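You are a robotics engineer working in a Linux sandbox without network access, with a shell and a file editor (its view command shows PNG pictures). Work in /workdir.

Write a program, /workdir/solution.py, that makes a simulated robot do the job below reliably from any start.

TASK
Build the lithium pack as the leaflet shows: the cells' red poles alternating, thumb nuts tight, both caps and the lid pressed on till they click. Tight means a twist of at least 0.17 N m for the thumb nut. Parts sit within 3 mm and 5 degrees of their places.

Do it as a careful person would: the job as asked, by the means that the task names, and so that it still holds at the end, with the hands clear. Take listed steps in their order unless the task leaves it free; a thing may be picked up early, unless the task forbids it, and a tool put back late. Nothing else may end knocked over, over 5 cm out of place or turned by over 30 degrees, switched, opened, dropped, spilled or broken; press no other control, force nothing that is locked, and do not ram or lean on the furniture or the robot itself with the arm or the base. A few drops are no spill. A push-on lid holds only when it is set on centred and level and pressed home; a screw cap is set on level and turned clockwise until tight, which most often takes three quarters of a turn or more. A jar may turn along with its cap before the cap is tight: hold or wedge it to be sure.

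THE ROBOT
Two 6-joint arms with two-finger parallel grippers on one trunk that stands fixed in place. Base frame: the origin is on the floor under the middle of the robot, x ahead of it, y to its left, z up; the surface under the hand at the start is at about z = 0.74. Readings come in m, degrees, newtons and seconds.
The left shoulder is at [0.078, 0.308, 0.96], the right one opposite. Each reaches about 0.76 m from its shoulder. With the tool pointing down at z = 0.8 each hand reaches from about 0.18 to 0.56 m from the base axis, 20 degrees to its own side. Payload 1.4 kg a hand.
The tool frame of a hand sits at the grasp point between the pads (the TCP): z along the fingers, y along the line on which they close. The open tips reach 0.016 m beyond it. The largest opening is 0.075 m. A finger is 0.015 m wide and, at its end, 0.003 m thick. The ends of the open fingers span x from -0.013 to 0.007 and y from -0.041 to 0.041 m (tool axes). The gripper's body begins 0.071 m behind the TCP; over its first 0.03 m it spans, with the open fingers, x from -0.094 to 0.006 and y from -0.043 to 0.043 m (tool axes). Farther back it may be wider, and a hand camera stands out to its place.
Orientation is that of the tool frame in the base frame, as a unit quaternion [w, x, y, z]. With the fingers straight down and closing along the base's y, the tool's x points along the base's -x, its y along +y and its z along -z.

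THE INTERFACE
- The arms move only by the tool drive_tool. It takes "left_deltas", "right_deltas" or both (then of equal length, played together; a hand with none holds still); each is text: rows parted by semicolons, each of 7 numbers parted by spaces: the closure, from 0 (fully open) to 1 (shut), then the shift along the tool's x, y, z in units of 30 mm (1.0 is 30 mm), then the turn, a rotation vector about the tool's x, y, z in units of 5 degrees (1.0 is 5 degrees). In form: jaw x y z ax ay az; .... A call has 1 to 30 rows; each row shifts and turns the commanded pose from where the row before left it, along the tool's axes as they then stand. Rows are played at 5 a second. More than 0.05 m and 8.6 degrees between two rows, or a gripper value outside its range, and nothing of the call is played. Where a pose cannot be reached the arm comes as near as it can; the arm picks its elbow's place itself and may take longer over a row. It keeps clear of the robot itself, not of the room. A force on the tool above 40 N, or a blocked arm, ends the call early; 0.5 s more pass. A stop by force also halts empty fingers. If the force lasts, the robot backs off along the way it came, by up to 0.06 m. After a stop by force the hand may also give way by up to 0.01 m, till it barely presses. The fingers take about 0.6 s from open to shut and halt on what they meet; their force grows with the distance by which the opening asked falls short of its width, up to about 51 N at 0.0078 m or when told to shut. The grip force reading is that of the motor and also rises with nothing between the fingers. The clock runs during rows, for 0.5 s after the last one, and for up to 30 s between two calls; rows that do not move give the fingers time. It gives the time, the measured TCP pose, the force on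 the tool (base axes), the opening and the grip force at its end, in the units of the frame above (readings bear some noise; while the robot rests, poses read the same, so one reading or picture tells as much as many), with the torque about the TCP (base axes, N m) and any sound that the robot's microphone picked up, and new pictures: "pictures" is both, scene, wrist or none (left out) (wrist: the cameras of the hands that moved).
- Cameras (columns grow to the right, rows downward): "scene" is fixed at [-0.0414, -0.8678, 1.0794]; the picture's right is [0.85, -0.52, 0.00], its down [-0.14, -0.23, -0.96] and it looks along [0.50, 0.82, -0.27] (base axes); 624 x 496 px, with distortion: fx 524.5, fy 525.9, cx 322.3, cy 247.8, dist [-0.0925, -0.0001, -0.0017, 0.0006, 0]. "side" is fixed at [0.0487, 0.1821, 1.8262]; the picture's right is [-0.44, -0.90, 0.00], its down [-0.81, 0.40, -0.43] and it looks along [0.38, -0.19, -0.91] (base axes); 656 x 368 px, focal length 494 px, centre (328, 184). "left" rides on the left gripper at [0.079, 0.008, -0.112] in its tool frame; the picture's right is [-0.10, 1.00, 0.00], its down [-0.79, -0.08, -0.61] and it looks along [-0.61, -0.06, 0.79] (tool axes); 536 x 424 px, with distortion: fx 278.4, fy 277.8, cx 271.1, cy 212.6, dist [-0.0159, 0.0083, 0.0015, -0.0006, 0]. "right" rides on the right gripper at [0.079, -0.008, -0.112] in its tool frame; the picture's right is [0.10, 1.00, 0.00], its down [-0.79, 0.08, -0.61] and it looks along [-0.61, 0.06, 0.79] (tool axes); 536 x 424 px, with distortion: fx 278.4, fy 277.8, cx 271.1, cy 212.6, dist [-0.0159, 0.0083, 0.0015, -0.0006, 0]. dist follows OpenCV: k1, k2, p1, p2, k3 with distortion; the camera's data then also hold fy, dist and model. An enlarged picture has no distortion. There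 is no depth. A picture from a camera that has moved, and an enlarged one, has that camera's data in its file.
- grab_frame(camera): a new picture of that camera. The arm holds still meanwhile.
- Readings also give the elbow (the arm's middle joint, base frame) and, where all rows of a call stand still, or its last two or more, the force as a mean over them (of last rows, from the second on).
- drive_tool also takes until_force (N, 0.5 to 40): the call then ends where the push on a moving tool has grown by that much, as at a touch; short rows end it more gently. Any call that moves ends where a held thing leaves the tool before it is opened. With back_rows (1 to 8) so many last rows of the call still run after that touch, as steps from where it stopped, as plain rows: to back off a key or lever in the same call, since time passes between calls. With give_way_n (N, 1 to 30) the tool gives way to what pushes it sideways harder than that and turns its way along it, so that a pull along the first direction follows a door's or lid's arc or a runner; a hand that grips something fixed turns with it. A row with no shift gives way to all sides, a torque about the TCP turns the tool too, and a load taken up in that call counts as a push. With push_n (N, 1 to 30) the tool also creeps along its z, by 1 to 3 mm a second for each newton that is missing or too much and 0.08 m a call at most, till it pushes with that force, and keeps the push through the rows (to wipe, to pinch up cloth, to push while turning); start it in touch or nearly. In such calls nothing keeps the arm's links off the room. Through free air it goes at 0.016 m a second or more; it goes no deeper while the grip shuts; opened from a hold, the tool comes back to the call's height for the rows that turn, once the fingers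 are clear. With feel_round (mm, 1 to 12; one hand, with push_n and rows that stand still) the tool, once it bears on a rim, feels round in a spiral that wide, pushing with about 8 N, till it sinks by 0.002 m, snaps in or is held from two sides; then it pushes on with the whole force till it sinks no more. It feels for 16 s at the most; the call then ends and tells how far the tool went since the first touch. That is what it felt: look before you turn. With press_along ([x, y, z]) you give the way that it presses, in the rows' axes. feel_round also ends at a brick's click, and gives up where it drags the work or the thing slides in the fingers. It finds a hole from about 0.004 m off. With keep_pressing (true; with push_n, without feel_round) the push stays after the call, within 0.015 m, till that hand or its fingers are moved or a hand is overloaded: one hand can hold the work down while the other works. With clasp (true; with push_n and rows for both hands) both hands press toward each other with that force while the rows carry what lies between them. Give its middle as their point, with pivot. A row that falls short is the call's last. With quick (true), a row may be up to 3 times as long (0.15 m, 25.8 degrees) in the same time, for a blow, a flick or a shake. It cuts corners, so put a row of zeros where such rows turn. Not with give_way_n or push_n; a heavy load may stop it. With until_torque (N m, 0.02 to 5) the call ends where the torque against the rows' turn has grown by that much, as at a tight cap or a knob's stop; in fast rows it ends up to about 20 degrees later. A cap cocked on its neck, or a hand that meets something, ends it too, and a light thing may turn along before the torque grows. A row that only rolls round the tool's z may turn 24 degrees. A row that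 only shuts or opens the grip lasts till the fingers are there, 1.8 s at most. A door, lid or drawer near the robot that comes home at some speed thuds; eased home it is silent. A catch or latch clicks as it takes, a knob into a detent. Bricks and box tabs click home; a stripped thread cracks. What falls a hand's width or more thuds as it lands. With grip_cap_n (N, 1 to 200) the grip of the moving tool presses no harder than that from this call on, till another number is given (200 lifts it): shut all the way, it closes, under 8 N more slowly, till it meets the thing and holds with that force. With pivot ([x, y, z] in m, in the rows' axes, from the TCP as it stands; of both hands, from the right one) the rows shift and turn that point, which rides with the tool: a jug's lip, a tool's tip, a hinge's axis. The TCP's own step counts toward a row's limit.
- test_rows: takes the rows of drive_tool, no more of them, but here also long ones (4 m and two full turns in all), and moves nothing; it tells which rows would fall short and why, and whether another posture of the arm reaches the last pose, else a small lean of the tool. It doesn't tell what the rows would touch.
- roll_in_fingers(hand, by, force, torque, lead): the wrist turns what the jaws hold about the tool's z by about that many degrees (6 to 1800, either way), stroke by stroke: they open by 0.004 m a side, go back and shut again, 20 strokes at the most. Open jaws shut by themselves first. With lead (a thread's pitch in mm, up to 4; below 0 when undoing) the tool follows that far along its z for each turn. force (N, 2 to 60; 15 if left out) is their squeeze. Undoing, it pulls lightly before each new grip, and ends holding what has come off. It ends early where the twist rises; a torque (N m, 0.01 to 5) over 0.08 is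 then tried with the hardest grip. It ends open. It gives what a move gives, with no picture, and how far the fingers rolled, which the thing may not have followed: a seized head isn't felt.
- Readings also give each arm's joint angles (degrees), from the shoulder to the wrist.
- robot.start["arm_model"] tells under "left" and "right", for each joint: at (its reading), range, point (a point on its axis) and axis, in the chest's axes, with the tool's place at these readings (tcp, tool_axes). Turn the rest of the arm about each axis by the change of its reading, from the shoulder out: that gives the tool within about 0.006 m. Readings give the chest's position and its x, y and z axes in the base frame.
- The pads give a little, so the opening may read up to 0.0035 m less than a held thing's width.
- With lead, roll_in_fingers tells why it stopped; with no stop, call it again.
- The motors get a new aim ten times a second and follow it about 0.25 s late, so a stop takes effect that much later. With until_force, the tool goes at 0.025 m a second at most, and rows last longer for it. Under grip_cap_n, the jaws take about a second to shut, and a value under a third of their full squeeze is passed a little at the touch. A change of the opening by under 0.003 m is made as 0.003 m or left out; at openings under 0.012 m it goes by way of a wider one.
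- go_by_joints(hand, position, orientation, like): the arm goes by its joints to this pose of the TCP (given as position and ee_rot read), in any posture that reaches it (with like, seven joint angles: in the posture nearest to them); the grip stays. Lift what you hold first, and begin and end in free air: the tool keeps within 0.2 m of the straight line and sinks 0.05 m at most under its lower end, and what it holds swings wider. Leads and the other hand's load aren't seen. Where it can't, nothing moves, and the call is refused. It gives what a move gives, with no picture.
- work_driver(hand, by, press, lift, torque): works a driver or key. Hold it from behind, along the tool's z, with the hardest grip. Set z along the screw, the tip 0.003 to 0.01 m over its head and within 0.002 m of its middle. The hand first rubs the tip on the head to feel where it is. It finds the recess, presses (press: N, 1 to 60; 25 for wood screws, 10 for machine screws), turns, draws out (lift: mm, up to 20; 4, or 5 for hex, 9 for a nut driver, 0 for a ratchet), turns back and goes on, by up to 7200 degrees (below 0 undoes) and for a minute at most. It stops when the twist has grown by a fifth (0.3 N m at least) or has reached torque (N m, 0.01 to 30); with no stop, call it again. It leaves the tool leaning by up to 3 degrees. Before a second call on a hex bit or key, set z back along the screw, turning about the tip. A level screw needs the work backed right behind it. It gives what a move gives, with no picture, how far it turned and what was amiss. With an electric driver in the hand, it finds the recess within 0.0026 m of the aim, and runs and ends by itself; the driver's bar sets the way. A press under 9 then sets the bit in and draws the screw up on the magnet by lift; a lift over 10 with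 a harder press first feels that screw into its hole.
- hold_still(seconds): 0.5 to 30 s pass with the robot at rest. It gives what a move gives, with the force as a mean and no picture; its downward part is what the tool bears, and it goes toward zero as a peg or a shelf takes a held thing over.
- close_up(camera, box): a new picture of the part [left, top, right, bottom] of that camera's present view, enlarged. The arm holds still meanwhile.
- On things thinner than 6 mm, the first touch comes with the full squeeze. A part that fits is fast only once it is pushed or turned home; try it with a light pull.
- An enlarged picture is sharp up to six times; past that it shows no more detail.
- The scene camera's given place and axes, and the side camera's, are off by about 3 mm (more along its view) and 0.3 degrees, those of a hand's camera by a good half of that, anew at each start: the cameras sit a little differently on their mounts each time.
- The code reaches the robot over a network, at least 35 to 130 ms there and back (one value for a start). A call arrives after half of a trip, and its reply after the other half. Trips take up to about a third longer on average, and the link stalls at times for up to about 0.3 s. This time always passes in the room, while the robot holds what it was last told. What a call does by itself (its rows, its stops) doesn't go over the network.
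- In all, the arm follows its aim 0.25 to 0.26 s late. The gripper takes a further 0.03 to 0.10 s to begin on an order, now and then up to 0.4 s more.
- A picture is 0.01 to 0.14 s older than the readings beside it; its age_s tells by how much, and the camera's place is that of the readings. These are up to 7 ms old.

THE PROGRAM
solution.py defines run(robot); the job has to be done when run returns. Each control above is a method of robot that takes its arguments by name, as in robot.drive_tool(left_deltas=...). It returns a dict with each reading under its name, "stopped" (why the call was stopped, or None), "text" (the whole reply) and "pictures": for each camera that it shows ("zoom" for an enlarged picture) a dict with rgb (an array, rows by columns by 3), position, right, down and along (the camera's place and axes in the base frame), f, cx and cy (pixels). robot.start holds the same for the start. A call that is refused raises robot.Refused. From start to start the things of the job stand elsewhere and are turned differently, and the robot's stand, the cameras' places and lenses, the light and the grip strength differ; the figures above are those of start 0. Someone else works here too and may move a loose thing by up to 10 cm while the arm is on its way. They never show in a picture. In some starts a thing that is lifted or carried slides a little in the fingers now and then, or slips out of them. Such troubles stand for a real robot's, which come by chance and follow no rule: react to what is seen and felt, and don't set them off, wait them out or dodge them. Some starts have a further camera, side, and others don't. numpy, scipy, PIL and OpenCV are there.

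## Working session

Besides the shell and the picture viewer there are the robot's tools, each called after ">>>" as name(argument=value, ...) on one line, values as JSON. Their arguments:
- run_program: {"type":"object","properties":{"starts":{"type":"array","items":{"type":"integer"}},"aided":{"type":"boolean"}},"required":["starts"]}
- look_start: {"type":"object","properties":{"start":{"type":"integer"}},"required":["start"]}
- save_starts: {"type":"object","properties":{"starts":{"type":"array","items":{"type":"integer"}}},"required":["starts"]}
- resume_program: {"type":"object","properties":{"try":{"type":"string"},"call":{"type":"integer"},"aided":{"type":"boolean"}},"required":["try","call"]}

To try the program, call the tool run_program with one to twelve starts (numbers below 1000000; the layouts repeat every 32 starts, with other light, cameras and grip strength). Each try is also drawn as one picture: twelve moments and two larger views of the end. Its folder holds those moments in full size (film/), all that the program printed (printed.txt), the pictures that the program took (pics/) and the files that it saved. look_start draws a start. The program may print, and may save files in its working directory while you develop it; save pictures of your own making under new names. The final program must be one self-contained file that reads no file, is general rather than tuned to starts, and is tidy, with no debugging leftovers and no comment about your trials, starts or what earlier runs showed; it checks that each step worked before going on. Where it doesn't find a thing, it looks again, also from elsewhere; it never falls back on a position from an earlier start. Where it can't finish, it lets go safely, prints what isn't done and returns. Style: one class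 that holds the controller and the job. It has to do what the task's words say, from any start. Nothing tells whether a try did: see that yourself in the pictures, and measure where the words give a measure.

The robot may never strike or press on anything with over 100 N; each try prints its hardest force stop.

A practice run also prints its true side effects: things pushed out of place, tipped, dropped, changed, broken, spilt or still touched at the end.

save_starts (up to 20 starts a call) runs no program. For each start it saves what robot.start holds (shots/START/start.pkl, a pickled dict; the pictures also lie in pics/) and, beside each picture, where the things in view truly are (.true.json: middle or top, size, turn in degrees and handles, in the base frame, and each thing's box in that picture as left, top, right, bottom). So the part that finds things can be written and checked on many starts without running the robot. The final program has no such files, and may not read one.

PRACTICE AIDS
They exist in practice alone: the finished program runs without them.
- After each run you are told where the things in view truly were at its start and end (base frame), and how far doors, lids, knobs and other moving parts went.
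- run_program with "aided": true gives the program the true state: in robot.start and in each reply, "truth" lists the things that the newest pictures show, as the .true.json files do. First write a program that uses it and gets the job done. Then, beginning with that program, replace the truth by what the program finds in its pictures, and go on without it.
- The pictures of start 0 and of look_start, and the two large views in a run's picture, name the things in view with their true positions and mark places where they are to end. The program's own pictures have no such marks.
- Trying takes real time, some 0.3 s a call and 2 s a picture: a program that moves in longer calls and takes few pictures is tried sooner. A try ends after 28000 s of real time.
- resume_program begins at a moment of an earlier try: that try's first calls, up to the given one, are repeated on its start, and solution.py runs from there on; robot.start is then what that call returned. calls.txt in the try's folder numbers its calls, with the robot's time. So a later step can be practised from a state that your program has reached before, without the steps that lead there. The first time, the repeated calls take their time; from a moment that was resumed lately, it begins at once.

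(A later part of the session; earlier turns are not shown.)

```bash
cd /workdir && cat lg.sh && tail -c 9000 runs/016_start4/log.txt
```

```text
#!/bin/sh
# lg.sh run from to
grep -v "travel\|SNAP\|^ *File\|^    [a-z~]\|^ *[~^]" /workdir/runs/$1/log.txt | sed 's/  */ /g; s/| missed \[\]//; s/glide miss/g/; s/ cpu [0-9.]* seen//; s/ skew \[0. 0. 0.\]//; s/ spot None//' | awk -v a=${2:-0} -v b=${3:-99999} '($1+0>0){n=$1+0} n>=a && n<=b' | cut -c1-${4:-170}
] 
 398  419.7      glide miss [-0.1 -0.3 -0.2] [ 0.   0.  -0.1] F [-0.4  0.5  0.9] z 30.8
 398  419.7      line_up left nut 14  0.0012
 399  419.7        look left cpu 0.1 seen nut16 nut14 nut13 | missed ['spacer 8'] 
 400  420.9      jaws 0.0 -> 20.2 52.5
 400  420.9    lift left
 401  422.0      glide miss [-2.2  2.7 -3.9] [0.3 0.5 0. ] F [ 2.5 -3.7 -1.7] z 18.3
 402  422.0      look left cpu 0.1 seen nut16 nut15 nut14 nut13 | missed ['spacer 8'] in hand [-0.   0.  -1.2  0.  -0.   0. ]
 402  422.0    SNAP insert
 402  422.0    insert [left nut 14 tilt 0 cost 0.0 skew [0. 0. 0.] spot None] nut at (-75, 25)
 402  422.0      travel left 
 404  424.8      look left cpu 0.2 seen nut17 nut16 nut14 bar12 bar10 lid6 cell4 cell2 case0 | missed ['spacer 8'] in hand [-0.2 -0.  -1.3 -0.1  0.5  0. ]
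 404  424.8      line_up left nut 14  0.0006 
 405  425.9        glide miss [ 0.7 -0.9  1.8] [ 0.1  0.1 -0.1] F [-0.1 -0.3  0.5] z 125.5
 406  426.8        glide miss [-0.3  0.8 -1.9] [0.2 0.2 0.2] F [-2.5  3.5 -1.3] z 121.8
 407  427.5        glide miss [-0.6  1.1 -1.6] [0.3 0.3 0.3] F [ 0.   2.  -0.7] z 122.0
 408  428.3        glide miss [-0.3 -0.3 -0.7] [ 0.2 -0.  -0. ] F [-0.4  0.7 -0.9] z 123.0
 409  428.3        look left cpu 0.2 seen nut17 nut16 nut14 bar12 bar10 lid6 cell4 cell2 case0 | missed ['spacer 8'] in hand [-0.3  0.  -1.3 -0.2  0.8  0. ]
 410  430.0      glide miss [ 1.9 -2.1 11.9] [-0.4 -0.1 -0.3] F [ 1.6 -2.4  7.2] z 119.5
 411  430.0      look left cpu 0.2 seen nut17 nut16 nut14 bar12 bar10 lid6 cell4 cell2 case0 | missed ['spacer 8'] in hand [-0.3  0.  -1.3 -0.2  1.   0. ]
 411  430.0      line_up left nut 14  0.0006 
 412  431.2        glide miss [ 1.5 -2.  -3.6] [-0.7 -0.4 -0. ] F [-2.   1.   0.8] z 120.0
 413  432.0        glide miss [-1.5  2.3 -3.9] [0.5 0.2 0.1] F [-1.5  1.  -1.3] z 119.7
 414  432.8        glide miss [-1.   1.4 -1.4] [ 0.6  0.2 -0.1] F [-1.5  2.4 -2.9] z 122.3
 415  433.5        glide miss [ 0.2  0.2 -1.9] [ 0.2  0.1 -0.5] F [ 1.6 -0.4 -0.3] z 121.8
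 416  434.3        glide miss [ 0.3 -0.2 -1.7] [ 0.1  0.  -0.1] F [ 0.4  0.3 -0.6] z 122.0
 417  434.3        look left cpu 0.2 seen nut17 nut16 nut14 bar12 bar10 lid6 cell4 cell2 case0 | missed ['spacer 8'] in hand [-0.4  0.  -1.3 -0.2  1.2  0. ]
 418  435.4        glide miss [ 0.5  0.  -0.9] [ 0.1  0.2 -0.1] F [ 1.4 -1.2 -0.3] z 122.8
 419  435.4        look left cpu 0.2 seen nut17 nut16 nut14 bar12 bar10 lid6 cell4 cell2 case0 | missed ['spacer 8'] in hand [-0.5  0.  -1.3 -0.3  1.3  0. ]
 420  437.1      glide miss [-0.9  0.7  6.6] [-0.1  0.2 -0.1] F [-1.5  0.   1.8] z 114.3
 421  437.9      glide miss [-1.4  0.3  5.9] [-0.3  0.1  0.2] F [-3.5  5.5  0.5] z 114.5
 421  437.9      SNAP fasten
 421  437.9      fasten left nut at (-75, 25)
 421  437.9        time: 437.9
left_position: [0.2946, 0.0706, 0.8859]
left_ee_rot: [-0.018, 0.821, 0.571, -0.008]
left_force: [-3.5, 5.5, 0.5]
left_moment: [-0.09, 0.07, -0.02]
left_opening: 0.0201
left_gripper_force: 52.0
left_joint angles: [50.6, 21.8, 0.0, 100.3, 60.0, 89.2, -59.7]
left_elbow: [0.135, 0.2091, 1.205]
right_position: [0.2047, -0.5018, 1.0]
right_ee_rot: [0.003, 0.416, 0.909, -0.005]
right_force: [0.6, -1.3, -0.5]
right_moment: [0.02, -0.05, 0.01]
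right_opening: 0.0309
right_gripper_force: 0.0
right_joint angles: [-53.4, 4.0, 0.0, 95.8, 79.6, 90.3, -4.2]
right_elbow: [0.083, -0.3308, 1.2229]
left joints allow a turn about the tool's z of: [50.0, -190.0]
chest position: [0.0, -0.0, 0.9602]
chest axes: [[1.0, 0.0, 0.0], [0.0, 1.0, 0.0], [0.0, 0.0, 1.0]]
 422  514.7        ! roll_in_fingers {'hand': 'left', 'by': 720, 'force': 15, 'torque': 0.22, 'lead': 1.0} None ['fingers rolled: 33.0', 'strokes: 4'] []
 422  514.7        time: 514.7
left_position: [0.2904, 0.0704, 0.8645]
left_ee_rot: [-0.005, 0.995, 0.098, -0.015]
left_force: [-1.0, -0.9, 0.7]
left_mean force: [-0.13, -0.18, 0.15]
left_moment: [-0.07, 0.03, -0.02]
left_opening: 0.075
left_gripper_force: 0.1
left_joint angles: [51.2, 13.7, 0.0, 116.0, 51.8, 88.9, -117.5]
left_elbow: [0.1119, 0.2358, 1.2159]
right_position: [0.2045, -0.5018, 1.0002]
right_ee_rot: [0.003, 0.416, 0.909, -0.005]
right_force: [0.3, 0.0, -0.3]
right_mean force: [0.15, -0.03, 0.0]
right_moment: [-0.02, -0.02, 0.03]
right_opening: 0.0309
right_gripper_force: 0.0
right_joint angles: [-53.4, 3.9, 0.0, 95.8, 79.7, 90.4, -4.2]
right_elbow: [0.083, -0.3308, 1.2229]
chest position: [0.0, -0.0, 0.9602]
chest axes: [[1.0, 0.0, 0.0], [0.0, 1.0, 0.0], [0.0, 0.0, 1.0]]
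fingers rolled: 33.0
strokes: 4
 423  514.7        look left cpu 0.3 seen nut16 nut15 nut14 bar12 bar11 bar10 spacer8 spacer7 cell4 cell3 cell2 case0 | missed [] in hand [  3.1   0.4 -19.6   1.7   3.8  -0.1]
 424  570.0        ! roll_in_fingers {'hand': 'left', 'by': 720, 'force': 15, 'torque': 0.22, 'lead': 1.0} the grip shut on nothing ['fingers rolled: 0.0', 'strokes: 0', 'stopped: the grip shut on nothing'] []
 424  570.0        time: 570.0
left_position: [0.2704, 0.0615, 0.8502]
left_ee_rot: [0.008, 0.996, 0.077, -0.04]
left_force: [-0.6, -1.6, 0.2]
left_mean force: [-0.79, -1.33, -0.27]
left_moment: [-0.02, 0.01, -0.01]
left_opening: 0.0
left_gripper_force: 1.1
left_joint angles: [53.3, 13.8, 0.0, 119.1, 48.7, 85.7, -117.9]
left_elbow: [0.1101, 0.233, 1.2159]
right_position: [0.2045, -0.5018, 1.0003]
right_ee_rot: [0.003, 0.417, 0.909, -0.005]
right_force: [0.2, -0.1, -0.3]
right_mean force: [0.24, 0.15, -0.01]
right_moment: [0.01, -0.03, 0.03]
right_opening: 0.0309
right_gripper_force: 0.0
right_joint angles: [-53.4, 3.9, 0.0, 95.8, 79.7, 90.4, -4.1]
right_elbow: [0.083, -0.33, 1.2228]
chest position: [0.0, -0.0, 0.9602]
chest axes: [[1.0, 0.0, 0.0], [0.0, 1.0, 0.0], [0.0, 0.0, 1.0]]
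fingers rolled: 0.0
strokes: 0
stopped: the grip shut on nothing
 425  570.0        look left cpu 0.2 seen nut15 nut14 nut13 bar10 spacer7 cell4 cell2 | missed [] in hand [ 24.1  -6.3 -33.9  -5.2  -7.8  -0.4]
 426  572.4        ! roll_in_fingers {'hand': 'left', 'by': 720, 'force': 15, 'torque': 0.22, 'lead': 1.0} the jaws are shut, and hold nothing ['fingers rolled: 0.0', 'strokes: 0', 'stopped: the jaws are shut, and hold nothing'] []
 426  572.4        time: 572.4
left_position: [0.2704, 0.0615, 0.8502]
left_ee_rot: [0.008, 0.996, 0.077, -0.04]
left_force: [-0.5, -0.6, -0.8]
left_mean force: [-0.56, -1.46, -0.24]
left_moment: [-0.02, 0.02, -0.01]
left_opening: 0.0
left_gripper_force: 1.0
left_joint angles: [53.3, 13.8, 0.0, 119.1, 48.7, 85.7, -117.9]
left_elbow: [0.1101, 0.233, 1.2159]
right_position: [0.2045, -0.5018, 1.0003]
right_ee_rot: [0.003, 0.417, 0.909, -0.005]
right_force: [-0.2, -0.4, 0.2]
right_mean force: [0.11, -0.11, -0.03]
right_moment: [-0.01, 0.02, 0.0]
right_opening: 0.0309
right_gripper_force: 0.1
right_joint angles: [-53.4, 3.9, 0.0, 95.8, 79.7, 90.4, -4.1]
right_elbow: [0.083, -0.33, 1.2228]
chest position: [0.0, -0.0, 0.9602]
chest axes: [[1.0, 0.0, 0.0], [0.0, 1.0, 0.0], [0.0, 0.0, 1.0]]
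fingers rolled: 0.0
strokes: 0
stopped: the jaws are shut, and hold nothing
 427  572.4        look left cpu 0.1 seen nut15 nut14 nut13 bar10 spacer7 cell4 cell2 | missed [] in hand [ 24.3  -6.4 -34.2  -5.6  -8.   -0.4]
 428  574.7        ! roll_in_fingers {'hand': 'left', 'by': 720, 'force': 15, 'torque': 0.22, 'lead': 1.0} the jaws are shut, and hold nothing ['fingers rolled: 0.0', 'strokes: 0', 'stopped: the jaws are shut, and hold nothing'] []
 428  574.7        time: 574.7
left_position: [0.2704, 0.0615, 0.8502]
left_ee_rot: [0.008, 0.996, 0.077, -0.04]
left_force: [-1.1, -1.0, -1.3]
left_mean force: [-0.6, -1.41, -0.02]
left_moment: [-0.05, 0.07, -0.02]
left_opening: 0.0
left_gripper_force: 1.6
left_joint angles: [53.3, 13.8, 0.0, 119.1, 48.7, 85.7, -117.9]
left_elbow: [0.1101, 0.233, 1.2159]
right_position: [0.2045, -0.5018, 1.0003]
right_ee_rot: [0.003, 0.417, 0.909, -0.005]
right_force: [0.1, 0.4, 0.8]
right_mean force: [0.04, 0.14, 0.15]
right_moment: [0.02, 0.01, 0.02]
right_opening: 0.0309
right_gripper_force: 0.1
right_joint angles: [-53.4, 3.9, 0.0, 95.8, 79.7, 90.4, -4.1]
right_elbow: [0.083, -0.33, 1.2228]
chest position: [0.0, -0.0, 0.9602]
chest axes: [[1.0, 0.0, 0.0], [0.0, 1.0, 0.0], [0.0, 0.0, 1.0]]
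fingers rolled: 0.0
strokes: 0
stopped: the jaws are shut, and hold nothing
 429  574.7        look left cpu 0.1 seen nut15 nut14 nut13 bar10 spacer7 cell4 cell2 | missed [] in hand [ 24.3  -6.4 -34.2  -5.5  -7.5  -0.4]
 429  574.7      let_go left case 0
 429  574.7        bear left 0
 431  576.8        jaws 31.5 -> 30.9 0.0
 432  577.5        ! drive_tool {} None ['left hand out of reach, approached as far as the arm can: row 1 (row 1: joint 6 at its end (1 is at the shoulder); short by 0.002 m and 4.0 degrees)'] []
 432  577.5        glide miss [  1.6   1.4 -20.4] [ 0.4  0.5 -0.2] F [0.1 0.5 0.2] z 111.5
 433  577.5        look left cpu 0.2 seen nut15 nut14 nut13 bar10 cell4 cell3 cell2 case0 | missed ['spacer 7'] 
 433  577.5      PLACED nut 14 off seat [0.1 1.  2.5] yaw 118.8 tilt 1.9
 433  577.5  SNAP end
```

```bash
cd /workdir && cat src/10_head.py src/35_job.py src/70_motion.py
```

```text
"""Builds the lithium pack of the leaflet, guided by the two hand cameras.

Every part has a solid model that is fitted to the edges in the pictures.  One Kalman
filter holds the parts' poses together with the arms' errors (joint offsets, sag, camera
mounts), so each picture tells both where the parts are and where the hand truly is.
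The job is a list of transfers: choose a hand and a grasp, look, pick, line up, set down, check.
"""
from itertools import product
from operator import attrgetter
from types import SimpleNamespace as Record

import cv2
import numpy as np
from numpy.linalg import inv, norm, solve
from scipy.spatial.transform import Rotation

MM, DEG = 0.001, np.pi / 180
TABLE = 0.74
X, Y, Z = np.eye(3)


# ---------------------------------------------------------------- rigid motions

def rigid(shift=(0, 0, 0), turn=(0, 0, 0)):
    """4x4 poses from shifts and rotation vectors."""
    shift, turn = np.broadcast_arrays(np.asarray(shift, float), np.asarray(turn, float))
    pose = np.zeros(shift.shape[:-1] + (4, 4))
    pose[..., :3, :3] = Rotation.from_rotvec(turn.reshape(-1, 3).copy()).as_matrix().reshape(shift.shape + (3,))
    pose[..., :3, 3], pose[..., 3, 3] = shift, 1
    return pose


def motion(step):
    return rigid(step[..., :3], step[..., 3:])


def twist(pose):
    """Shift and rotation vector of a pose; the inverse of motion()."""
    return np.r_[pose[:3, 3], Rotation.from_matrix(pose[:3, :3]).as_rotvec()]


def adjoint(pose):
    """Carries a small motion from a pose's own axes over to its parent's."""
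    axes = pose[:3, :3]
    return np.block([[axes, np.cross(pose[:3, 3], axes.T).T], [0 * axes, axes]])


def apply(pose, points):
    return points @ np.swapaxes(pose[..., :3, :3], -1, -2) + pose[..., None, :3, 3]


def planar(x, y, z=0.0, yaw=0.0):
    return rigid(np.stack(np.broadcast_arrays(x, y, z), -1), np.multiply.outer(yaw, Z))


def heading(pose):
    return np.arctan2(pose[..., 1, 0], pose[..., 0, 0])


def raised(pose, height):
    return rigid(height * Z) @ pose


def blend(first, last, shares):
    """Poses on the straight way between two."""
    return first @ motion(np.multiply.outer(shares, twist(inv(first) @ last)))


def scatter(*sigmas):
    """A covariance from six standard deviations, in mm and degrees."""
    return np.diag(np.square(np.array(sigmas) * np.repeat([MM, DEG], 3)))


# ---------------------------------------------------------------- the arm

DOWN = rigid(turn=np.pi * Y)
LINKS = [((0, 0, 0), Z), ((0.02, 0, 0), Y), ((0, 0, 0.264), Y), ((0.245, 0, 0.06), Y),
         ((0, 0, -0.074), X), ((0, 0, 0), Z)]
AXES = np.array([axis for _, axis in LINKS])
FLANGE = DOWN @ rigid((0.044, 0, 0.1663))
LIMITS = np.array([[-140, -80, -68, -178, -80, -118], [140, 118, 85, -2, 80, 118]]) * DEG
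SOFT_ENDS = np.array([1, 1, 1, 0, 1, -0.1])
STIFFNESS = np.array([80, 75, 70, 15, 11, 11])


def chain(base, joints):
    """The frames of the six joints and, last, of the tool."""
    frames = [rigid(base)]
    for k, (shift, axis) in enumerate(LINKS):
        frames.append(frames[-1] @ rigid(shift, joints[..., k, None] * axis))
    return np.stack(frames[1:] + [frames[-1] @ FLANGE], -3)


def joints_for(base, pose):
    """Joint angles for a tool pose; they leave LIMITS where it is out of reach."""
    wrist = pose @ inv(FLANGE)
    x, y, z = np.moveaxis(wrist[..., :3, 3] - base, -1, 0)
    swing = np.arctan2(y, x)
    ahead = np.cos(swing)[..., None] * wrist[..., 0, :3] + np.sin(swing)[..., None] * wrist[..., 1, :3]
    aside = np.cos(swing)[..., None] * wrist[..., 1, :3] - np.sin(swing)[..., None] * wrist[..., 0, :3]
    pitch = np.arctan2(ahead[..., 2], wrist[..., 2, 2])
    upper, fore, drop = norm(LINKS[2][0]), norm(LINKS[3][0]), norm(LINKS[4][0])
    out, up = np.hypot(x, y) - LINKS[1][0][0] + drop * np.sin(pitch), z + drop * np.cos(pitch)
    span = np.hypot(out, up)
    shoulder = np.arctan2(out, up) - np.arccos(np.clip((upper**2 + span**2 - fore**2) / (2 * upper * span), -1, 1))
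    elbow = (np.arccos(np.clip((span**2 - upper**2 - fore**2) / (2 * upper * fore), -1, 1))
             - np.arctan2(LINKS[3][0][0], LINKS[3][0][2]))
    return np.stack([swing, shoulder, elbow, pitch - shoulder - elbow, -np.arcsin(np.clip(aside[..., 2], -1, 1)),
                     np.arctan2(aside[..., 0], aside[..., 1])], -1)


def leeway(joints):
    """How far the nearest joint is from its end."""
    return np.minimum(joints - LIMITS[0], LIMITS[1] - joints).min(-1)


def torques(frames, point, weight):
    """What a weight at a point puts on each joint."""
    axes = (frames[..., :6, :3, :3] @ AXES[..., None])[..., 0]
    return -weight * np.cross(axes, point[..., None, :] - frames[..., :6, :3, 3])[..., 2]


def own_torques(frames):
    """What the arm's own weight puts on each joint."""
    at = frames[..., :3, 3]
    lumps = [((at[..., 1, :] + at[..., 2, :]) / 2, 8.8, 1), ((at[..., 2, :] + at[..., 3, :]) / 2, 6.9, 2),
             (at[..., 4, :] + 0.04 * frames[..., 4, :3, 0], 4.9, 3), (at[..., 5, :] - 0.065 * frames[..., 5, :3, 2], 8.8, 5)]
    return sum(torques(frames, point, weight) * (np.arange(6) <= last) for point, weight, last in lumps)


# ---------------------------------------------------------------- the pack, and how its parts are gripped

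STOCK = {"case": 1, "rack": 1, "cell": 4, "lid": 1, "spacer": 3, "bar": 3, "nut": 6, "red cap": 1, "black cap": 1}
FLOOR = 4
STUDS = np.array([[0, -25, 105], [0, 25, 105]]) * MM
# The leaflet's steps: kind, and x, y, z (mm) and yaw in the case.  The marks are on its -y wall, with + at the -x end.
LEAFLET = ([("spacer", x, 0, FLOOR, 0) for x in (-50, 0, 50)]
           + [("cell", x, 0, FLOOR, yaw) for x, yaw in ((-75, 0), (25, 0), (-25, 180), (75, 180))]
           + [("bar", x, y, FLOOR + 105, 0) for x, y in ((-50, 25), (0, -25), (50, 25))]
           + [("nut", x, y, FLOOR + 107, 0) for x, y in ((-75, 25), (-25, 25), (-25, -25), (25, -25), (25, 25), (75, 25))]
           + [("red cap", -75, -25, FLOOR + 105, 0), ("black cap", 75, -25, FLOOR + 105, 0), ("lid", 0, 0, 57.5, 0)])


def grip(sides, tip, bite, turns, gap=5, entry=0, rise=0, weight=0.0, tilts=(0, 10, 20, 30, 40, 50), skews=((0, 0),)):
    """A kind's grasps, from its sides (yaw, width, cost, x, y) and the fingertips' height and bite on it.

    It looks the same in so many turns.  The fingers open by gap on each side.  Its seat takes it from entry
    above, and it clears the pack at rise.  Where it is hard to reach, the closing fingers may skew and lean it."""
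    grasps = [Record(pose=planar(x * MM, y * MM, (tip + bite / 2 * np.cos(tilt * DEG) + 5 * np.sin(tilt * DEG)) * MM, yaw * DEG)
                     @ rigid(turn=-tilt * DEG * Y) @ DOWN @ rigid((bite / 2 - 16) * MM * Z),
                     width=width * MM, tilt=tilt, cost=cost) for yaw, width, cost, x, y in sides for tilt in tilts]
    middle = rigid((tip + bite / 2) * MM * Z)
    return Record(grasps=grasps, turns=planar(0, 0, 0, np.arange(turns) * 2 * np.pi / turns), bite=bite * MM, gap=gap * MM,
                  entry=entry * MM, rise=max(entry + 10, rise) * MM, weight=weight,
                  skews=[middle @ rigid(turn=skew * DEG * Z) @ rigid(turn=lean * DEG * Y) @ inv(middle) for skew, lean in skews],
                  **{name + "s": np.array([getattr(g, name) for g in grasps]) for name in ("pose", "width", "tilt", "cost")})


GRIPS = {
    "case": grip([(yaw, 8, 0, 97.5, 0) for yaw in (90, -90)] + [(yaw, 12, 1, x, 46.5) for yaw in (0, 180) for x in (-25, 25)],
                 48, 20, 2, gap=8, tilts=(0, 15, 30)),
    "spacer": grip([(90, 12, 0, 0, 0)], 42, 20, 2, gap=7, entry=64),
    "cell": grip([(yaw, 36, 0, 0, 0) for yaw in (90, -90)], 73, 27, 1, gap=4, entry=64, rise=120, weight=5.7,
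                 skews=list(product((0, 20, -20), (0, 10, -10, 20, -20)))),
    "bar": grip([(90, 17, 0, 0, 0), (0, 20.5, 2.5, 0, 0)], 3.5, 10, 2, entry=10, skews=[(skew, 0) for skew in (0, 20, -20)]),
    "nut": grip([(0, 21.5, 0, 0, 0)], 15, 9, 24, entry=8),
    "red cap": grip([(0, 22, 0, 0, 0)], 8, 14, 24, entry=10),
    "black cap": grip([(0, 22, 0, 0, 0)], 8, 14, 24, entry=10),
    "lid": grip([(0, 14.4, 0, 0, 0)], 90, 21, 2, gap=7, entry=11, rise=85, weight=1.5, tilts=(0, 10, 20, 30, 40, 50, 60),
                skews=[(skew, 0) for skew in (0, 20, -20, 35, -35, 50, -50)]),
}



    # ------------------------------------------------------------ moving

    @staticmethod
    def viewpoint(hand, x, y, z, yaw, tilt):
        return planar(x, y * hand.side, z, yaw * DEG * hand.side) @ rigid(turn=-tilt * DEG * Y) @ DOWN

    def reach(self, hand, poses):
        """The joint readings at which the tool truly has these poses."""
        joints = joints_for(hand.base, inv(self.stand(hand)) @ poses)
        return joints - self.bend(hand, joints - hand.errors[OFFSETS])

    def tool_at(self, hand, joints):
        return self.stand(hand) @ chain(hand.base, joints + self.bend(hand, joints))[..., 6, :, :]

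    def note(self, hand, reply):
        hand.opening = reply[hand.name + "_opening"]
        self.joints_now(hand, joints_for(hand.base, self.reading(reply, hand.name)))
        return reply

    def drive(self, hand, steps, **options):
        """Plays small motions of the commanded pose as rows."""
        units = np.repeat([30 * MM, 5 * DEG], 3)
        for first in range(0, len(steps), 30):
            rows = ";".join(" ".join(f"{v:.5f}" for v in [hand.jaw, *(step / units)]) for step in steps[first:first + 30])
            reply = self.note(hand, self.robot.drive_tool(**{hand.name + "_deltas": rows}, **options))
            if reply["stopped"] and not options:
                hand.aim, hand.wanted, hand.trim = self.reading(reply, hand.name), hand.joints, np.zeros(6)
                raise RuntimeError(reply["stopped"])
            for step in steps[first:first + 30]:
                hand.aim = hand.aim @ motion(step)
        return reply

    def give_in(self, hand):
        """Works out the commanded pose anew from where the hand is and what it bears."""
        hand.wanted, hand.trim = hand.joints, np.zeros(6)
        hand.aim = chain(hand.base, hand.joints - self.loads(hand, hand.joints)[1] / STIFFNESS)[6]

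    def follow(self, hand, path, pace=0.04):
        """Moves through joint angles, aiming off by what the load and friction hold the soft joints back."""
        path = np.atleast_2d(path)
        aims = np.clip(path + hand.trim - self.loads(hand, path)[1] / STIFFNESS, *(LIMITS + [[-3 * DEG], [3 * DEG]] * SOFT_ENDS))
        fine = self.between(np.vstack([joints_for(hand.base, hand.aim), aims]), 2 * DEG)
        poses = chain(hand.base, fine)[:, 6]
        turns = Rotation.from_matrix((inv(poses[:-1]) @ poses[1:])[:, :3, :3]).magnitude()
        rows = np.r_[0, np.cumsum(np.maximum(norm(np.diff(poses[:, :3, 3], axis=0), axis=1) / pace, turns / (8.2 * DEG)) + 1e-9)]
        share = np.linspace(0, 1, int(1.25 * rows[-1]) + 2)[1:]
        share -= 0.24 * np.sin(2 * np.pi * share) / (2 * np.pi)
        poses = chain(hand.base, np.stack([np.interp(share * rows[-1], rows, column) for column in fine.T], 1))[:, 6]
        hand.wanted = path[-1]
        return self.drive(hand, [twist(step) for step in inv(np.r_[[hand.aim], poses[:-1]]) @ poses])

    @staticmethod
    def between(corners, gap):
        """A line through joint angles, filled in."""
        return np.vstack([corners[:1]] + [np.linspace(a, b, int(abs(b - a).max() / gap) + 2)[1:] for a, b in zip(corners, corners[1:])])

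    def clearance(self, tools, balls, skip=(), extra=()):
        """The least gap round balls that ride on the tool, at each of its poses."""
        points = apply(tools, balls[:, :3])
        gaps = points[..., 2] - TABLE
        low, high = points.min((0, 1)) - 0.06, points.max((0, 1)) + 0.06
        for thing in self.others() + [self.body, *extra]:
            for dx, dy, z0, z1, x, y in BOXES[thing.kind] * (thing not in skip and thing.parent not in self.hands):
                pose, half = self.world(thing) @ rigid(np.array([x, y, (z0 + z1) / 2]) * MM), np.array([dx, dy, z1 - z0]) * MM / 2
                extent = abs(pose[:3, :3]) @ half
                if (pose[:3, 3] + extent > low).all() and (pose[:3, 3] - extent < high).all():
                    out = abs((points - pose[:3, 3]) @ pose[:3, :3]) - half
                    gaps = np.minimum(gaps, norm(np.maximum(out, 0), axis=-1) + np.minimum(out.max(-1), 0))
        return (gaps - balls[:, 3]).min(-1)

    def route(self, hand, goal):
        """A clear way to the goal's joint angles: straight if it can be, else over or round things."""
        ends, dice = np.array([hand.wanted, goal]), np.random.default_rng(0)
        balls, tools = hand_balls(hand.opening), self.tool_at(hand, ends)
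        if hand.held:
            balls = np.vstack([balls, np.pad(apply(hand.held.pose, box_points(BOXES[hand.held.kind])), ((0, 0), (0, 1)))])
        room = self.clearance(tools, balls)
        inward = (hand.base - tools[:, :3, 3]) * [1, 1, 0]
        inward /= norm(inward, axis=1)[:, None]
        detours = [up * Z + back * inward for up, back in sorted(product((0, 0.02, 0.04, 0.07, 0.1, 0.14, 0.19), (0, 0.05, 0.1)), key=sum)]
        detours += [dice.normal(0.06 * Z, 0.05, (2, 3)) for _ in range(40)]
        best = (-np.inf, None)
        for detour in detours:
            vias = np.clip(self.reach(hand, rigid(detour) @ tools), *(LIMITS + [[3 * DEG], [-3 * DEG]]))
            path = self.between([ends[0], *vias, ends[1]], 2.5 * DEG)
            poses = self.tool_at(hand, path)
            away = norm(poses[:, None, :3, 3] - tools[:, :3, 3], axis=2)
            spare = (self.clearance(poses, balls) - np.minimum(0.018, (room - 0.003 + 0.12 * away).min(1))).min()
            if spare > 0:
                return path
            best = max(best, (spare, path), key=lambda option: option[0])
        if best[0] < -0.008:
            raise RuntimeError(f"no clear way for the {hand.name} hand")
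        return best[1]

    def travel(self, hand, pose):
        """Goes through free air, where the arm also shows how far off the reckoned command is."""
        path = self.route(hand, np.clip(self.reach(hand, pose), *(LIMITS + [[DEG], [-DEG]])))
        hand.trim = np.zeros(6)
        self.follow(hand, path, 0.03 if hand.held else 0.045)
        drift = twist(inv(chain(hand.base, hand.wanted)[6]) @ chain(hand.base, hand.joints)[6])
        if not hand.held:
            hand.aim = hand.aim @ motion(drift * (1 if norm(drift[:3]) > 0.007 else 0.25))
            hand.wanted = hand.joints

    def glide(self, hand, pose, pace=0.012):
        """Goes straight to a pose."""
        start = self.tool_at(hand, hand.wanted)
        shares = np.linspace(0, 1, int(norm((pose - start)[:3, 3]) / 0.008) + 2)[1:]
        path = np.clip(self.reach(hand, blend(start, pose, shares)), *LIMITS)
        return self.follow(hand, path, pace)

    @staticmethod
    def near(hand, pose, slack, point):
        """Whether a frame on the tool lies within slack of where it would with the tool at a pose."""
        shift, turn = (hand.pose @ point - pose @ point)[:3, 3], twist(inv(pose) @ hand.pose)[3:]
        return norm(shift[:2]) < slack and abs(shift[2]) < slack + MM and norm(turn) < 0.6 * DEG + slack / 0.15

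    def settle(self, hand, pose, slack, point=np.eye(4)):
        """Nudges the tool towards a pose until it is near."""
        for _ in range(5):
            if self.near(hand, pose, slack, point):
                return
            hand.trim = np.clip(hand.trim + 0.7 * (hand.wanted - hand.joints), -2.5 * DEG, 2.5 * DEG)
            self.glide(hand, pose)

    def bear(self, hand, weight):
        """Stays in place while the hand takes up a weight, or presses down with a negative one."""
        hand.weight = weight
        return self.follow(hand, hand.wanted, 0.01)

    def set_jaws(self, hand, opening):
        hand.jaw = float(np.clip(1 - opening / WIDEST, 0, 1))
        return self.drive(hand, np.zeros((1, 6)))

    def park(self, hand):
        pose = self.viewpoint(hand, *PARKED)
        if norm(hand.pose[:3, 3] - pose[:3, 3]) > 0.03:
            self.travel(hand, pose)

    def employ(self, hand):
        """Gets the other hand out of this one's way."""
        self.park(self.hands[hand is self.hands[0]])
```

```bash
cd /workdir && cat src/80_job.py src/75_plan.py src/90_run.py
```

```text
    # ------------------------------------------------------------ looking again

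    def look_at(self, point):
        """Takes a picture of a point from a viewpoint chosen by chance among the easy ones."""
        yaws, tilts, ranges = np.array(list(product(np.arange(-90, 91, 30) * DEG, np.arange(0, 46, 15) * DEG, (0.24, 0.3, 0.36)))).T
        views = []
        for hand in self.hands:
            x, y, _ = point - hand.base
            poses = (planar(*point, np.arctan2(y, x) + yaws) @ rigid(turn=-tilts[:, None] * Y) @ DOWN
                     @ rigid(-hand.mount[:3, 3] - np.outer(ranges, (-0.3, 0, 0.95))))
            good = (leeway(self.reach(hand, poses)) > 3 * DEG) & (self.clearance(poses, hand_balls(WIDEST)) > 0.03) & (poses[:, 2, 3] > TABLE + 0.15)
            costs = 6 * ranges + tilts + 4 * norm(poses[:, :3, 3] - hand.pose[:3, 3], axis=1) + self.dice.uniform(0, 1.5, len(poses))
            views += [Record(cost=cost, hand=hand, pose=pose) for cost, pose in zip(costs[good], poses[good])]
        if views:
            best = min(views, key=by_cost)
            self.employ(best.hand)
            self.set_jaws(best.hand, WIDEST)
            self.travel(best.hand, best.pose)
            return self.look(best.hand)

    def search(self, rounds, wanted):
        """Looks for the missing things: where they were last seen, behind the tall ones, and all over the table."""
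        (near, right), (_, left) = self.table
        for _ in range(rounds):
            spots = [thing.pose[:2, 3] for thing in wanted if not thing.known and thing.pose[0, 3] > 0.1]
            spots += [lid.pose[:2, 3] + (0.06, 0) for lid in self.loose("lid")]
            spots += [(near + x, y) for x in (0.33, 0.1) for y in np.linspace(right, left, 5)]
            for spot in spots:
                if all(thing.known for thing in wanted):
                    return
                self.look_at(np.r_[spot + self.dice.normal(0, 0.02, 2), TABLE])

    def forget(self, thing):
        thing.pose, thing.parent, thing.known = self.world(thing), None, False
        for seat in self.seats:
            if seat.part is thing:
                seat.part, seat.done = None, False

    def watch(self, hand, thing):
        """Takes a picture in which a thing has to show, unless it is hidden."""
        for _ in range(2):
            self.look(hand)
            if thing.known and not thing.misses:
                return
        if thing.parent is None:
            self.forget(thing)
        raise RuntimeError(f"the {thing.kind} is not where it should be")

    def line_up(self, hand, thing, target, slack, point=np.eye(4)):
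        """Nudges and looks in turn until the tool is at a pose that depends on what is seen."""
        for _ in range(4):
            self.settle(hand, target(), slack, point)
            self.watch(hand, thing)
            if self.near(hand, target(), 1.3 * slack, point):
                return

    # ------------------------------------------------------------ taking and putting

    def take(self, move):
        """Grips a thing, having made sure by sight that it is still there and the fingers are free."""
        hand, thing, grip = move.hand, move.thing, GRIPS[move.thing.kind]
        width, skew, planned = grip.widths[move.grasp], twist(inv(move.take) @ move.skew @ move.take), self.world(thing)
        opening = WIDEST if norm(skew) > 0.01 else width + 2 * grip.gap

        def grasp(height=0.0):
            return raised(self.world(thing) @ move.skew @ move.take, height)

        self.employ(hand)
        self.set_jaws(hand, opening)
        self.travel(hand, grasp(grip.bite + LIFT))
        self.watch(hand, thing)
        shift = twist(inv(planned) @ self.world(thing))
        if norm(shift[:3]) > 0.015 or abs(shift[5]) > 10 * DEG or self.clearance(grasp()[None], hand_balls(opening), [thing])[0] < -MM:
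            raise RuntimeError(f"things have moved round the {thing.kind}")
        self.line_up(hand, thing, lambda: grasp(grip.bite + 0.006), 1.5 * MM)
        self.glide(hand, grasp())
        self.line_up(hand, thing, grasp, 1.2 * MM)
        self.set_jaws(hand, 0)
        if not width - 0.005 < hand.opening < width + 0.003 + 0.05 * norm(skew[3:]):
            self.set_jaws(hand, opening)
            self.glide(hand, grasp(grip.bite + LIFT))
            raise RuntimeError(f"the fingers missed the {thing.kind}")
        tool = self.world(thing) @ move.take
        if norm(skew) > 0.01:
            self.attach(thing, hand, inv(move.take), adjoint(move.take) @ (scatter(3, 1, 3, 2, 3, 2) + np.outer(skew, skew) / 9) @ adjoint(move.take).T)
        else:
            frame = inv(self.world(thing)) @ hand.pose
            kept = np.array([1, 0, 1, 0, 1, thing.kind in ROUND])
            self.hand_over(thing, hand, inv(move.take), kept, scatter(0.3, 0.2, 0.3, 0.4, 0.5, 0.3), move.take)
        hand.held, thing.grasp = thing, move.grasp
        for seat in self.seats:
            if seat.part is thing:
                seat.part = None

    def lift(self, hand):
        hand.weight = GRIPS[hand.held.kind].weight
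        start = self.tool_at(hand, hand.wanted)
        self.glide(hand, raised(start, GRIPS[hand.held.kind].bite + LIFT))
        self.watch(hand, hand.held)

    def let_go(self, hand, parent):
        """Lets the held thing's weight down, opens the fingers and draws them clear."""
        thing, grip = hand.held, GRIPS[hand.held.kind]
        self.bear(hand, 0.0)
        level = (inv(parent.pose) if parent else np.eye(4)) @ self.world(thing)
        level = planar(*level[:2, 3], level[2, 3] if parent else TABLE, heading(level))
        self.set_jaws(hand, grip.widths[thing.grasp] + 2 * grip.gap)
        self.hand_over(thing, parent, level, np.array([1, 1, parent is not None, 0, 0, 1]), scatter(0.6, 0.6, 0.6 * bool(parent), 0.3, 0.3, 1))
        hand.held = None
        self.glide(hand, raised(hand.pose, grip.bite + LIFT))
        self.watch(hand, thing)

    def set_down(self, move):
        """Puts the held thing on a free spot of the table."""
        hand, thing = move.hand, move.thing
        spot = move.spot @ move.put @ inv(GRIPS[thing.kind].poses[move.grasp])
        spot = spot @ self.turn_of(thing)
        self.travel(hand, raised(spot, 0.025) @ inv(thing.pose))
        self.watch(hand, thing)
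        if any(apart(thing.kind, spot, other.kind, self.world(other)) < 0.005 for other in self.others(thing)):
            raise RuntimeError("the spot on the table is taken")
        self.settle(hand, raised(spot, 0.006) @ inv(thing.pose), 3 * MM, thing.pose)
        self.glide(hand, raised(spot, -0.002) @ inv(thing.pose), 0.005)
        self.let_go(hand, None)

    @staticmethod
    def turn_of(thing):
        """Which of its like-looking turns a thing has in the fingers."""
        grip = GRIPS[thing.kind]
        turn = heading(grip.poses[thing.grasp] @ thing.pose)
        return planar(0, 0, 0, turn if thing.kind in ROUND else np.round(turn / np.pi) * np.pi)

    def insert(self, move, seat):
        """Lines the held part up over its seat and lowers it in."""
        hand, part, grip = move.hand, move.thing, GRIPS[seat.kind]
        turn = move.put @ inv(grip.poses[move.grasp])

        def tool(height):
            return raised(self.case.pose @ self.goal(seat) @ turn @ self.turn_of(part), height) @ inv(part.pose)

        def height():
            return (inv(self.case.pose) @ self.world(part) - seat.pose)[2, 3]

        self.travel(hand, tool(grip.rise))
        self.watch(hand, self.case)
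        for _ in range(5):
            self.line_up(hand, part, lambda: tool(grip.entry + 0.004), 0.6 * MM, part.pose)
            self.glide(hand, tool(max(grip.entry - 0.015, -0.004)), 0.005)
            if height() < grip.entry - 0.005:
                break
            self.watch(hand, part)
        else:
            raise RuntimeError(f"the {part.kind} does not go in")
        self.glide(hand, tool(-0.003))
        seat.part = part
        self.fasten(hand, seat)
        self.let_go(hand, self.case)
        seat.done = True

    def fasten(self, hand, seat):
        if seat.kind == "nut":
            self.robot.log(self.robot.last["text"])
            for _ in range(4):
                reply = self.note(hand, self.robot.roll_in_fingers(hand=hand.name, by=720, force=15, torque=0.22, lead=1.0))
                self.robot.log(reply["text"])
                self.look(hand)

    # ------------------------------------------------------------ the job

    def carry(self, move):
        if not move.hand.held:
            self.take(move)
            self.lift(move.hand)

    def slide_case(self, move):
        hand = move.hand
        self.take(move)
        start = self.world(self.case)
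        self.follow(hand, self.reach(hand, move.spot @ inv(move.spot[0]) @ start @ inv(self.case.pose)), 0.012)
        self.let_go(hand, None)

    def bring_case(self):
        """One step towards having the case where the hands reach all its seats; True once it is there."""
        move = self.plan_case()
        if move is None:
            return True
        if not move.blockers:
            return self.slide_case(move)
        for thing in move.blockers:
            self.shift(self.relay(thing, keep_off=[("case", pose, 0.04) for pose in move.spot]))

    def shift(self, move):
        if np.isinf(move.cost):
            raise RuntimeError("there is no free spot in reach")
        self.carry(move)
        self.set_down(move)

    def fill(self, seat):
        """One step towards filling a seat; True once it is filled."""
        move = self.plan(seat)
        if move is None:
            for part in self.loose(seat.kind):
                self.forget(part)
            self.search(1, self.of_kind(seat.kind))
        elif move.spot is None:
            self.carry(move)
            self.insert(move, seat)
        else:
            self.shift(move)
        return seat.done

    def recover(self):
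        """Empties the hands after a mishap, and looks for what is lost."""
        for hand in self.hands:
            thing = hand.held
            if thing:
                self.drive(hand, np.zeros((2, 6)))
                if hand.opening < GRIPS[thing.kind].widths[thing.grasp] - 0.005:
                    hand.held, hand.weight = None, 0.0
                    self.forget(thing)
                    self.give_in(hand)
                elif thing is self.case:
                    self.let_go(hand, None)
                else:
                    self.shift(self.relay(thing))
        self.search(1, [thing for thing in self.things if not thing.known and thing.pose[0, 3] > 0.1])

    def persist(self, step, *arguments):
        """Repeats a step until it reports success, with a recovery after each mishap."""
        trouble = None
        for _ in range(10):
            try:
                if trouble:
                    self.recover()
                trouble = None
                if step(*arguments):
                    return
            except RuntimeError as error:
                trouble = error
        raise RuntimeError(trouble or "a part is missing or out of reach")

    def build(self):
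        self.survey()
        self.search(1, self.things)
        self.persist(self.bring_case)
        for seat in self.seats:
            self.persist(self.fill, seat)

    # ------------------------------------------------------------ planning

    def ease(self, hand, kind, poses, seated=False):
        """The cost of each turn and grasp on a kind at each pose; infinite where the arm cannot lift it there."""
        grip = GRIPS[kind]
        tools = poses[..., None, None, :, :] @ grip.turns[:, None] @ grip.poses
        outward = (tools[..., :3, 3] - hand.base) * [1, 1, 0]
        outward *= (4 + grip.weight / 2) * MM / norm(outward, axis=-1, keepdims=True)
        joints = [self.reach(hand, rigid(outward + up * Z) @ tools) for up in (0, grip.rise if seated else grip.bite + LIFT)]
        spare = np.minimum(*map(leeway, joints))
        if kind == "nut" and seated:
            for turn in (-45, 45):
                spare = np.minimum(spare, leeway(self.reach(hand, rigid(outward) @ tools @ rigid(turn=turn * DEG * Z)))) * (grip.tilts == 0)
        costs = grip.costs + (grip.tilts / (20 if seated else 30))**(4 if seated else 2) + 2 * np.maximum(0, 1 - spare / (12 * DEG))
        return np.where(spare > 2 * DEG, costs, np.inf)

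    def options(self, hand, thing, pose, seated=False, wide=False, skip=(), extra=()):
        """Like ease, for one pose, and with what stands round it."""
        grip, costs = GRIPS[thing.kind], self.ease(hand, thing.kind, pose, seated)
        for width in set(grip.widths):
            turn, grasp = np.nonzero(np.isfinite(costs) & (grip.widths == width))
            if len(turn):
                gaps, sight = (self.clearance(pose @ grip.turns[turn] @ grip.poses[grasp], balls, (thing, *skip), extra)
                               for balls in (hand_balls(WIDEST if wide else width + 2 * grip.gap), SIGHT))
                costs[turn, grasp] += np.where(gaps > (0 if seated else 2 * MM), 3 * np.maximum(0, 1 - gaps / 0.008) + 8 * (sight < 0), np.inf)
        return costs

    def takes(self, thing, skip=()):
        """Each hand's costs of taking a thing, with the least skew that brings it into reach."""
        grip = GRIPS[thing.kind]
        if thing.parent in self.hands:
            return [np.where((hand is thing.parent) & (np.arange(len(grip.grasps)) == thing.grasp), 0, np.inf)[None] for hand in self.hands], np.eye(4)
        found = []
        for skew in grip.skews if thing.parent is None else grip.skews[:1]:
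            costs = [self.options(hand, thing, self.world(thing) @ skew, thing.parent is self.case, len(found) > 0, skip) for hand in self.hands]
            found.append((np.min(costs) + 20 * norm(twist(skew)[3:] * [2, 2, 1]), costs, skew))
            if np.isfinite(found[0][0]):
                break
        return min(found, key=lambda option: option[0])[1:]

    def goal(self, seat):
        """A seat's pose in the case; small parts go where the cells' studs really are."""
        if seat.kind not in SMALL:
            return seat.pose
        studs = np.vstack([apply(other.part.pose, STUDS) for other in self.seats if other.kind == "cell"])
        holes = apply(seat.pose, np.outer((-0.025, 0.025) if seat.kind == "bar" else (0,), X))
        studs = studs[norm(holes[:, None] - studs, axis=2).argmin(1)]
        x, y, _ = studs[-1] - studs[0]
        return planar(*studs.mean(0)[:2], seat.pose[2, 3], np.arctan2(y, x))

    @staticmethod
    def transfer(hand, thing, takes, puts, spot=None, skew=np.eye(4)):
        """The cheapest way of carrying a thing in one grasp, from the costs of taking and of putting it."""
        grip, costs = GRIPS[thing.kind], takes.min(0) + puts.min(0)
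        grasp = costs.argmin()
        take, put = (grip.turns[end[:, grasp].argmin()] @ grip.poses[grasp] for end in (takes, puts))
        return Record(cost=costs[grasp], hand=hand, thing=thing, spot=spot, skew=skew, grasp=grasp, take=take, put=put)

    def on_table(self, kind, poses):
        extent = abs(poses[..., :2, :2]) @ footprint(kind)
        return ((poses[..., :2, 3] - extent > self.table[0]) & (poses[..., :2, 3] + extent < self.table[1])).all(-1)

    def relay(self, thing, onward=None, keep_off=()):
        """A transfer to a free spot on the table from which the thing can be taken on (at the onward costs, by hand)."""
        grip, dice, start = GRIPS[thing.kind], self.dice, self.world(thing)
        spots = planar(*dice.uniform(*self.table, (20000, 2)).T, TABLE, dice.uniform(-np.pi, np.pi, 20000))
        spots = spots[self.on_table(thing.kind, spots)]
        for other in self.others(thing):
            spots = spots[apart(thing.kind, spots, other.kind, self.world(other)) > (0.05 if other is self.case else 0.022)]
        for kind, pose, margin in keep_off:
            spots = spots[apart(thing.kind, spots, kind, pose) > margin]
        spots = spots[:20000 // len(grip.turns) // len(grip.grasps)]
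        onward = onward or [np.zeros((1, len(grip.grasps)))] * 2
        takes, skew = self.takes(thing)
        if np.isinf(takes).all():
            return Record(cost=np.inf)
        easy = [self.ease(hand, thing.kind, spots).min(1) for hand in self.hands]
        first, second = (np.min([(there + costs.min(0)).min(1) for there, costs in zip(easy, ends)], 0) for ends in (takes, onward))
        costs, moves = first + second + 8 * norm(spots[:, :3, 3] - start[:3, 3], axis=1), []
        for k in costs.argsort()[:min(12, np.isfinite(costs).sum())]:
            there = [self.options(hand, thing, spots[k]) for hand in self.hands]
            moves.append(min((self.transfer(hand, thing, *ends, spots[k], skew) for hand, *ends in zip(self.hands, takes, there)), key=by_cost))
            moves[-1].cost += RELAY + min((a.min(0) + b.min(0)).min() for a, b in zip(there, onward)) + costs[k] - first[k] - second[k]
        return min(moves, key=by_cost, default=Record(cost=np.inf))

    def loose(self, kind=None):
        return [t for t in self.others() if t.kind in GRIPS and t is not self.case and kind in (None, t.kind)
                and not any(seat.part is t and seat.done for seat in self.seats)]

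    def plan(self, seat):
        """The next transfer towards filling a seat: straight to it, by way of the table, or of a thing that is in the way."""
        parts = [seat.part] if seat.part else self.loose(seat.kind)
        if not parts:
            return None
        puts = [self.options(hand, parts[0], self.case.pose @ self.goal(seat), True) for hand in self.hands]
        moves = [self.transfer(hand, part, self.options(hand, part, self.world(part), part.parent is self.case), put)
                 for part in parts for hand, put in zip(self.hands, puts)]
        if min(map(by_cost, moves)) > RELAY + 5:
            moves += [self.relay(part, puts) for part in parts]
        for part, other in product(parts, self.loose()):
            if np.isinf(min(map(by_cost, moves))) and other.parent is None and other is not part and np.isfinite(self.takes(part, [other])[0]).any():
                start = self.world(part)
                inward = min((hand.base * [1, 1, 0] - start[:3, 3] * [1, 1, 0] for hand in self.hands), key=norm)
                moves.append(self.relay(other, keep_off=[(part.kind, rigid(share * inward) @ start, 0.08) for share in (0, 0.15, 0.3)]))
        best = min(moves, key=by_cost)
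        return best if np.isfinite(best.cost) else None

    def convenience(self, poses):
        """What it costs to build the pack with the case at each of these poses."""
        total, radii, left = 0, np.arange(0.15, 0.72, 0.0075), self.hands[0]
        for kind in dict.fromkeys(seat.kind for seat in self.seats if not seat.done):
            seats, yaws = [seat for seat in self.seats if seat.kind == kind], np.arange(0, 360 / len(GRIPS[kind].turns), 7.5) * DEG
            grid = planar(left.base[0] + radii[:, None], left.base[1], TABLE + seats[0].pose[2, 3], yaws + 0 * radii[:, None])
            table = np.minimum(self.ease(left, kind, grid, True).min((2, 3)), 100)
            far = [np.mean([np.isinf(self.ease(hand, kind, self.world(part))).all() for part in self.loose(kind)] or [0]) for hand in self.hands]
            for seat in seats:
                goals, costs = poses @ seat.pose, []
                for hand, share in zip(self.hands, far):
                    x, y = (goals[:, :2, 3] - hand.base[:2]).T
                    rows = np.minimum(np.searchsorted(radii, np.hypot(x, y) + 0.003), len(radii) - 1)
                    columns = (heading(goals) - np.arctan2(y, x)) // (7.5 * DEG) + [[0], [1]]
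                    costs.append(table[rows, columns.astype(int) % len(yaws)].max(0) + RELAY * share)
                total += np.min(costs, 0) * (not seat.done)
        return total

    def plan_case(self):
        """A slide of the case to where the hands reach all its seats, with what stands in its way; None if it may stay."""
        start, shares = self.case.pose, np.linspace(0, 1, 9)
        steps = np.array(list(product(np.arange(-14, 5) * 0.015, np.arange(-20, 21) * 0.015, np.arange(-12, 13) * 7.5 * DEG)))
        poses = planar(*(start[:2, 3] + steps[:, :2]).T, start[2, 3], heading(start) + steps[:, 2])
        fitting = self.on_table("case", poses) & steps.any(1)
        steps, poses = steps[fitting], poses[fitting]
        stay, *costs = self.convenience(np.r_[[start], poses])
        costs = np.array(costs) + 2 * RELAY + 60 * norm(steps[:, :2], axis=1) + 6 * abs(steps[:, 2])
        ways = np.array([start[0, 3], start[1, 3], heading(start)]) + steps[:, None] * shares[:, None]
        ways = planar(ways[..., 0], ways[..., 1], start[2, 3], ways[..., 2])
        standing = [thing for thing in self.others(self.case) if thing.parent is None]
        gaps = np.array([apart("case", ways, thing.kind, thing.pose) for thing in standing])
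        blocking = (gaps[..., 1:] < np.minimum(0.015, gaps[..., :1] - MM)).any(2) | (gaps[..., -1] < np.minimum(0.025, gaps[..., 0] - MM))
        costs += np.array([{"rack": 1000, "lid": 2 * RELAY}.get(thing.kind, RELAY) for thing in standing]) @ blocking
        takes = [self.options(hand, self.case, start) for hand in self.hands]
        for k in costs.argsort()[:min(200, (costs < stay).sum())]:
            along = [take + self.ease(hand, "case", ways[k]).max(0) for hand, take in zip(self.hands, takes)]
            move = min((self.transfer(hand, self.case, both, both, ways[k]) for hand, both in zip(self.hands, along)), key=by_cost)
            if np.isfinite(move.cost):
                move.blockers = [thing for thing, blocks in zip(standing, blocking[:, k]) if blocks]
                return move
        return None

def run(robot):
    PackBuilder(robot).build()
```

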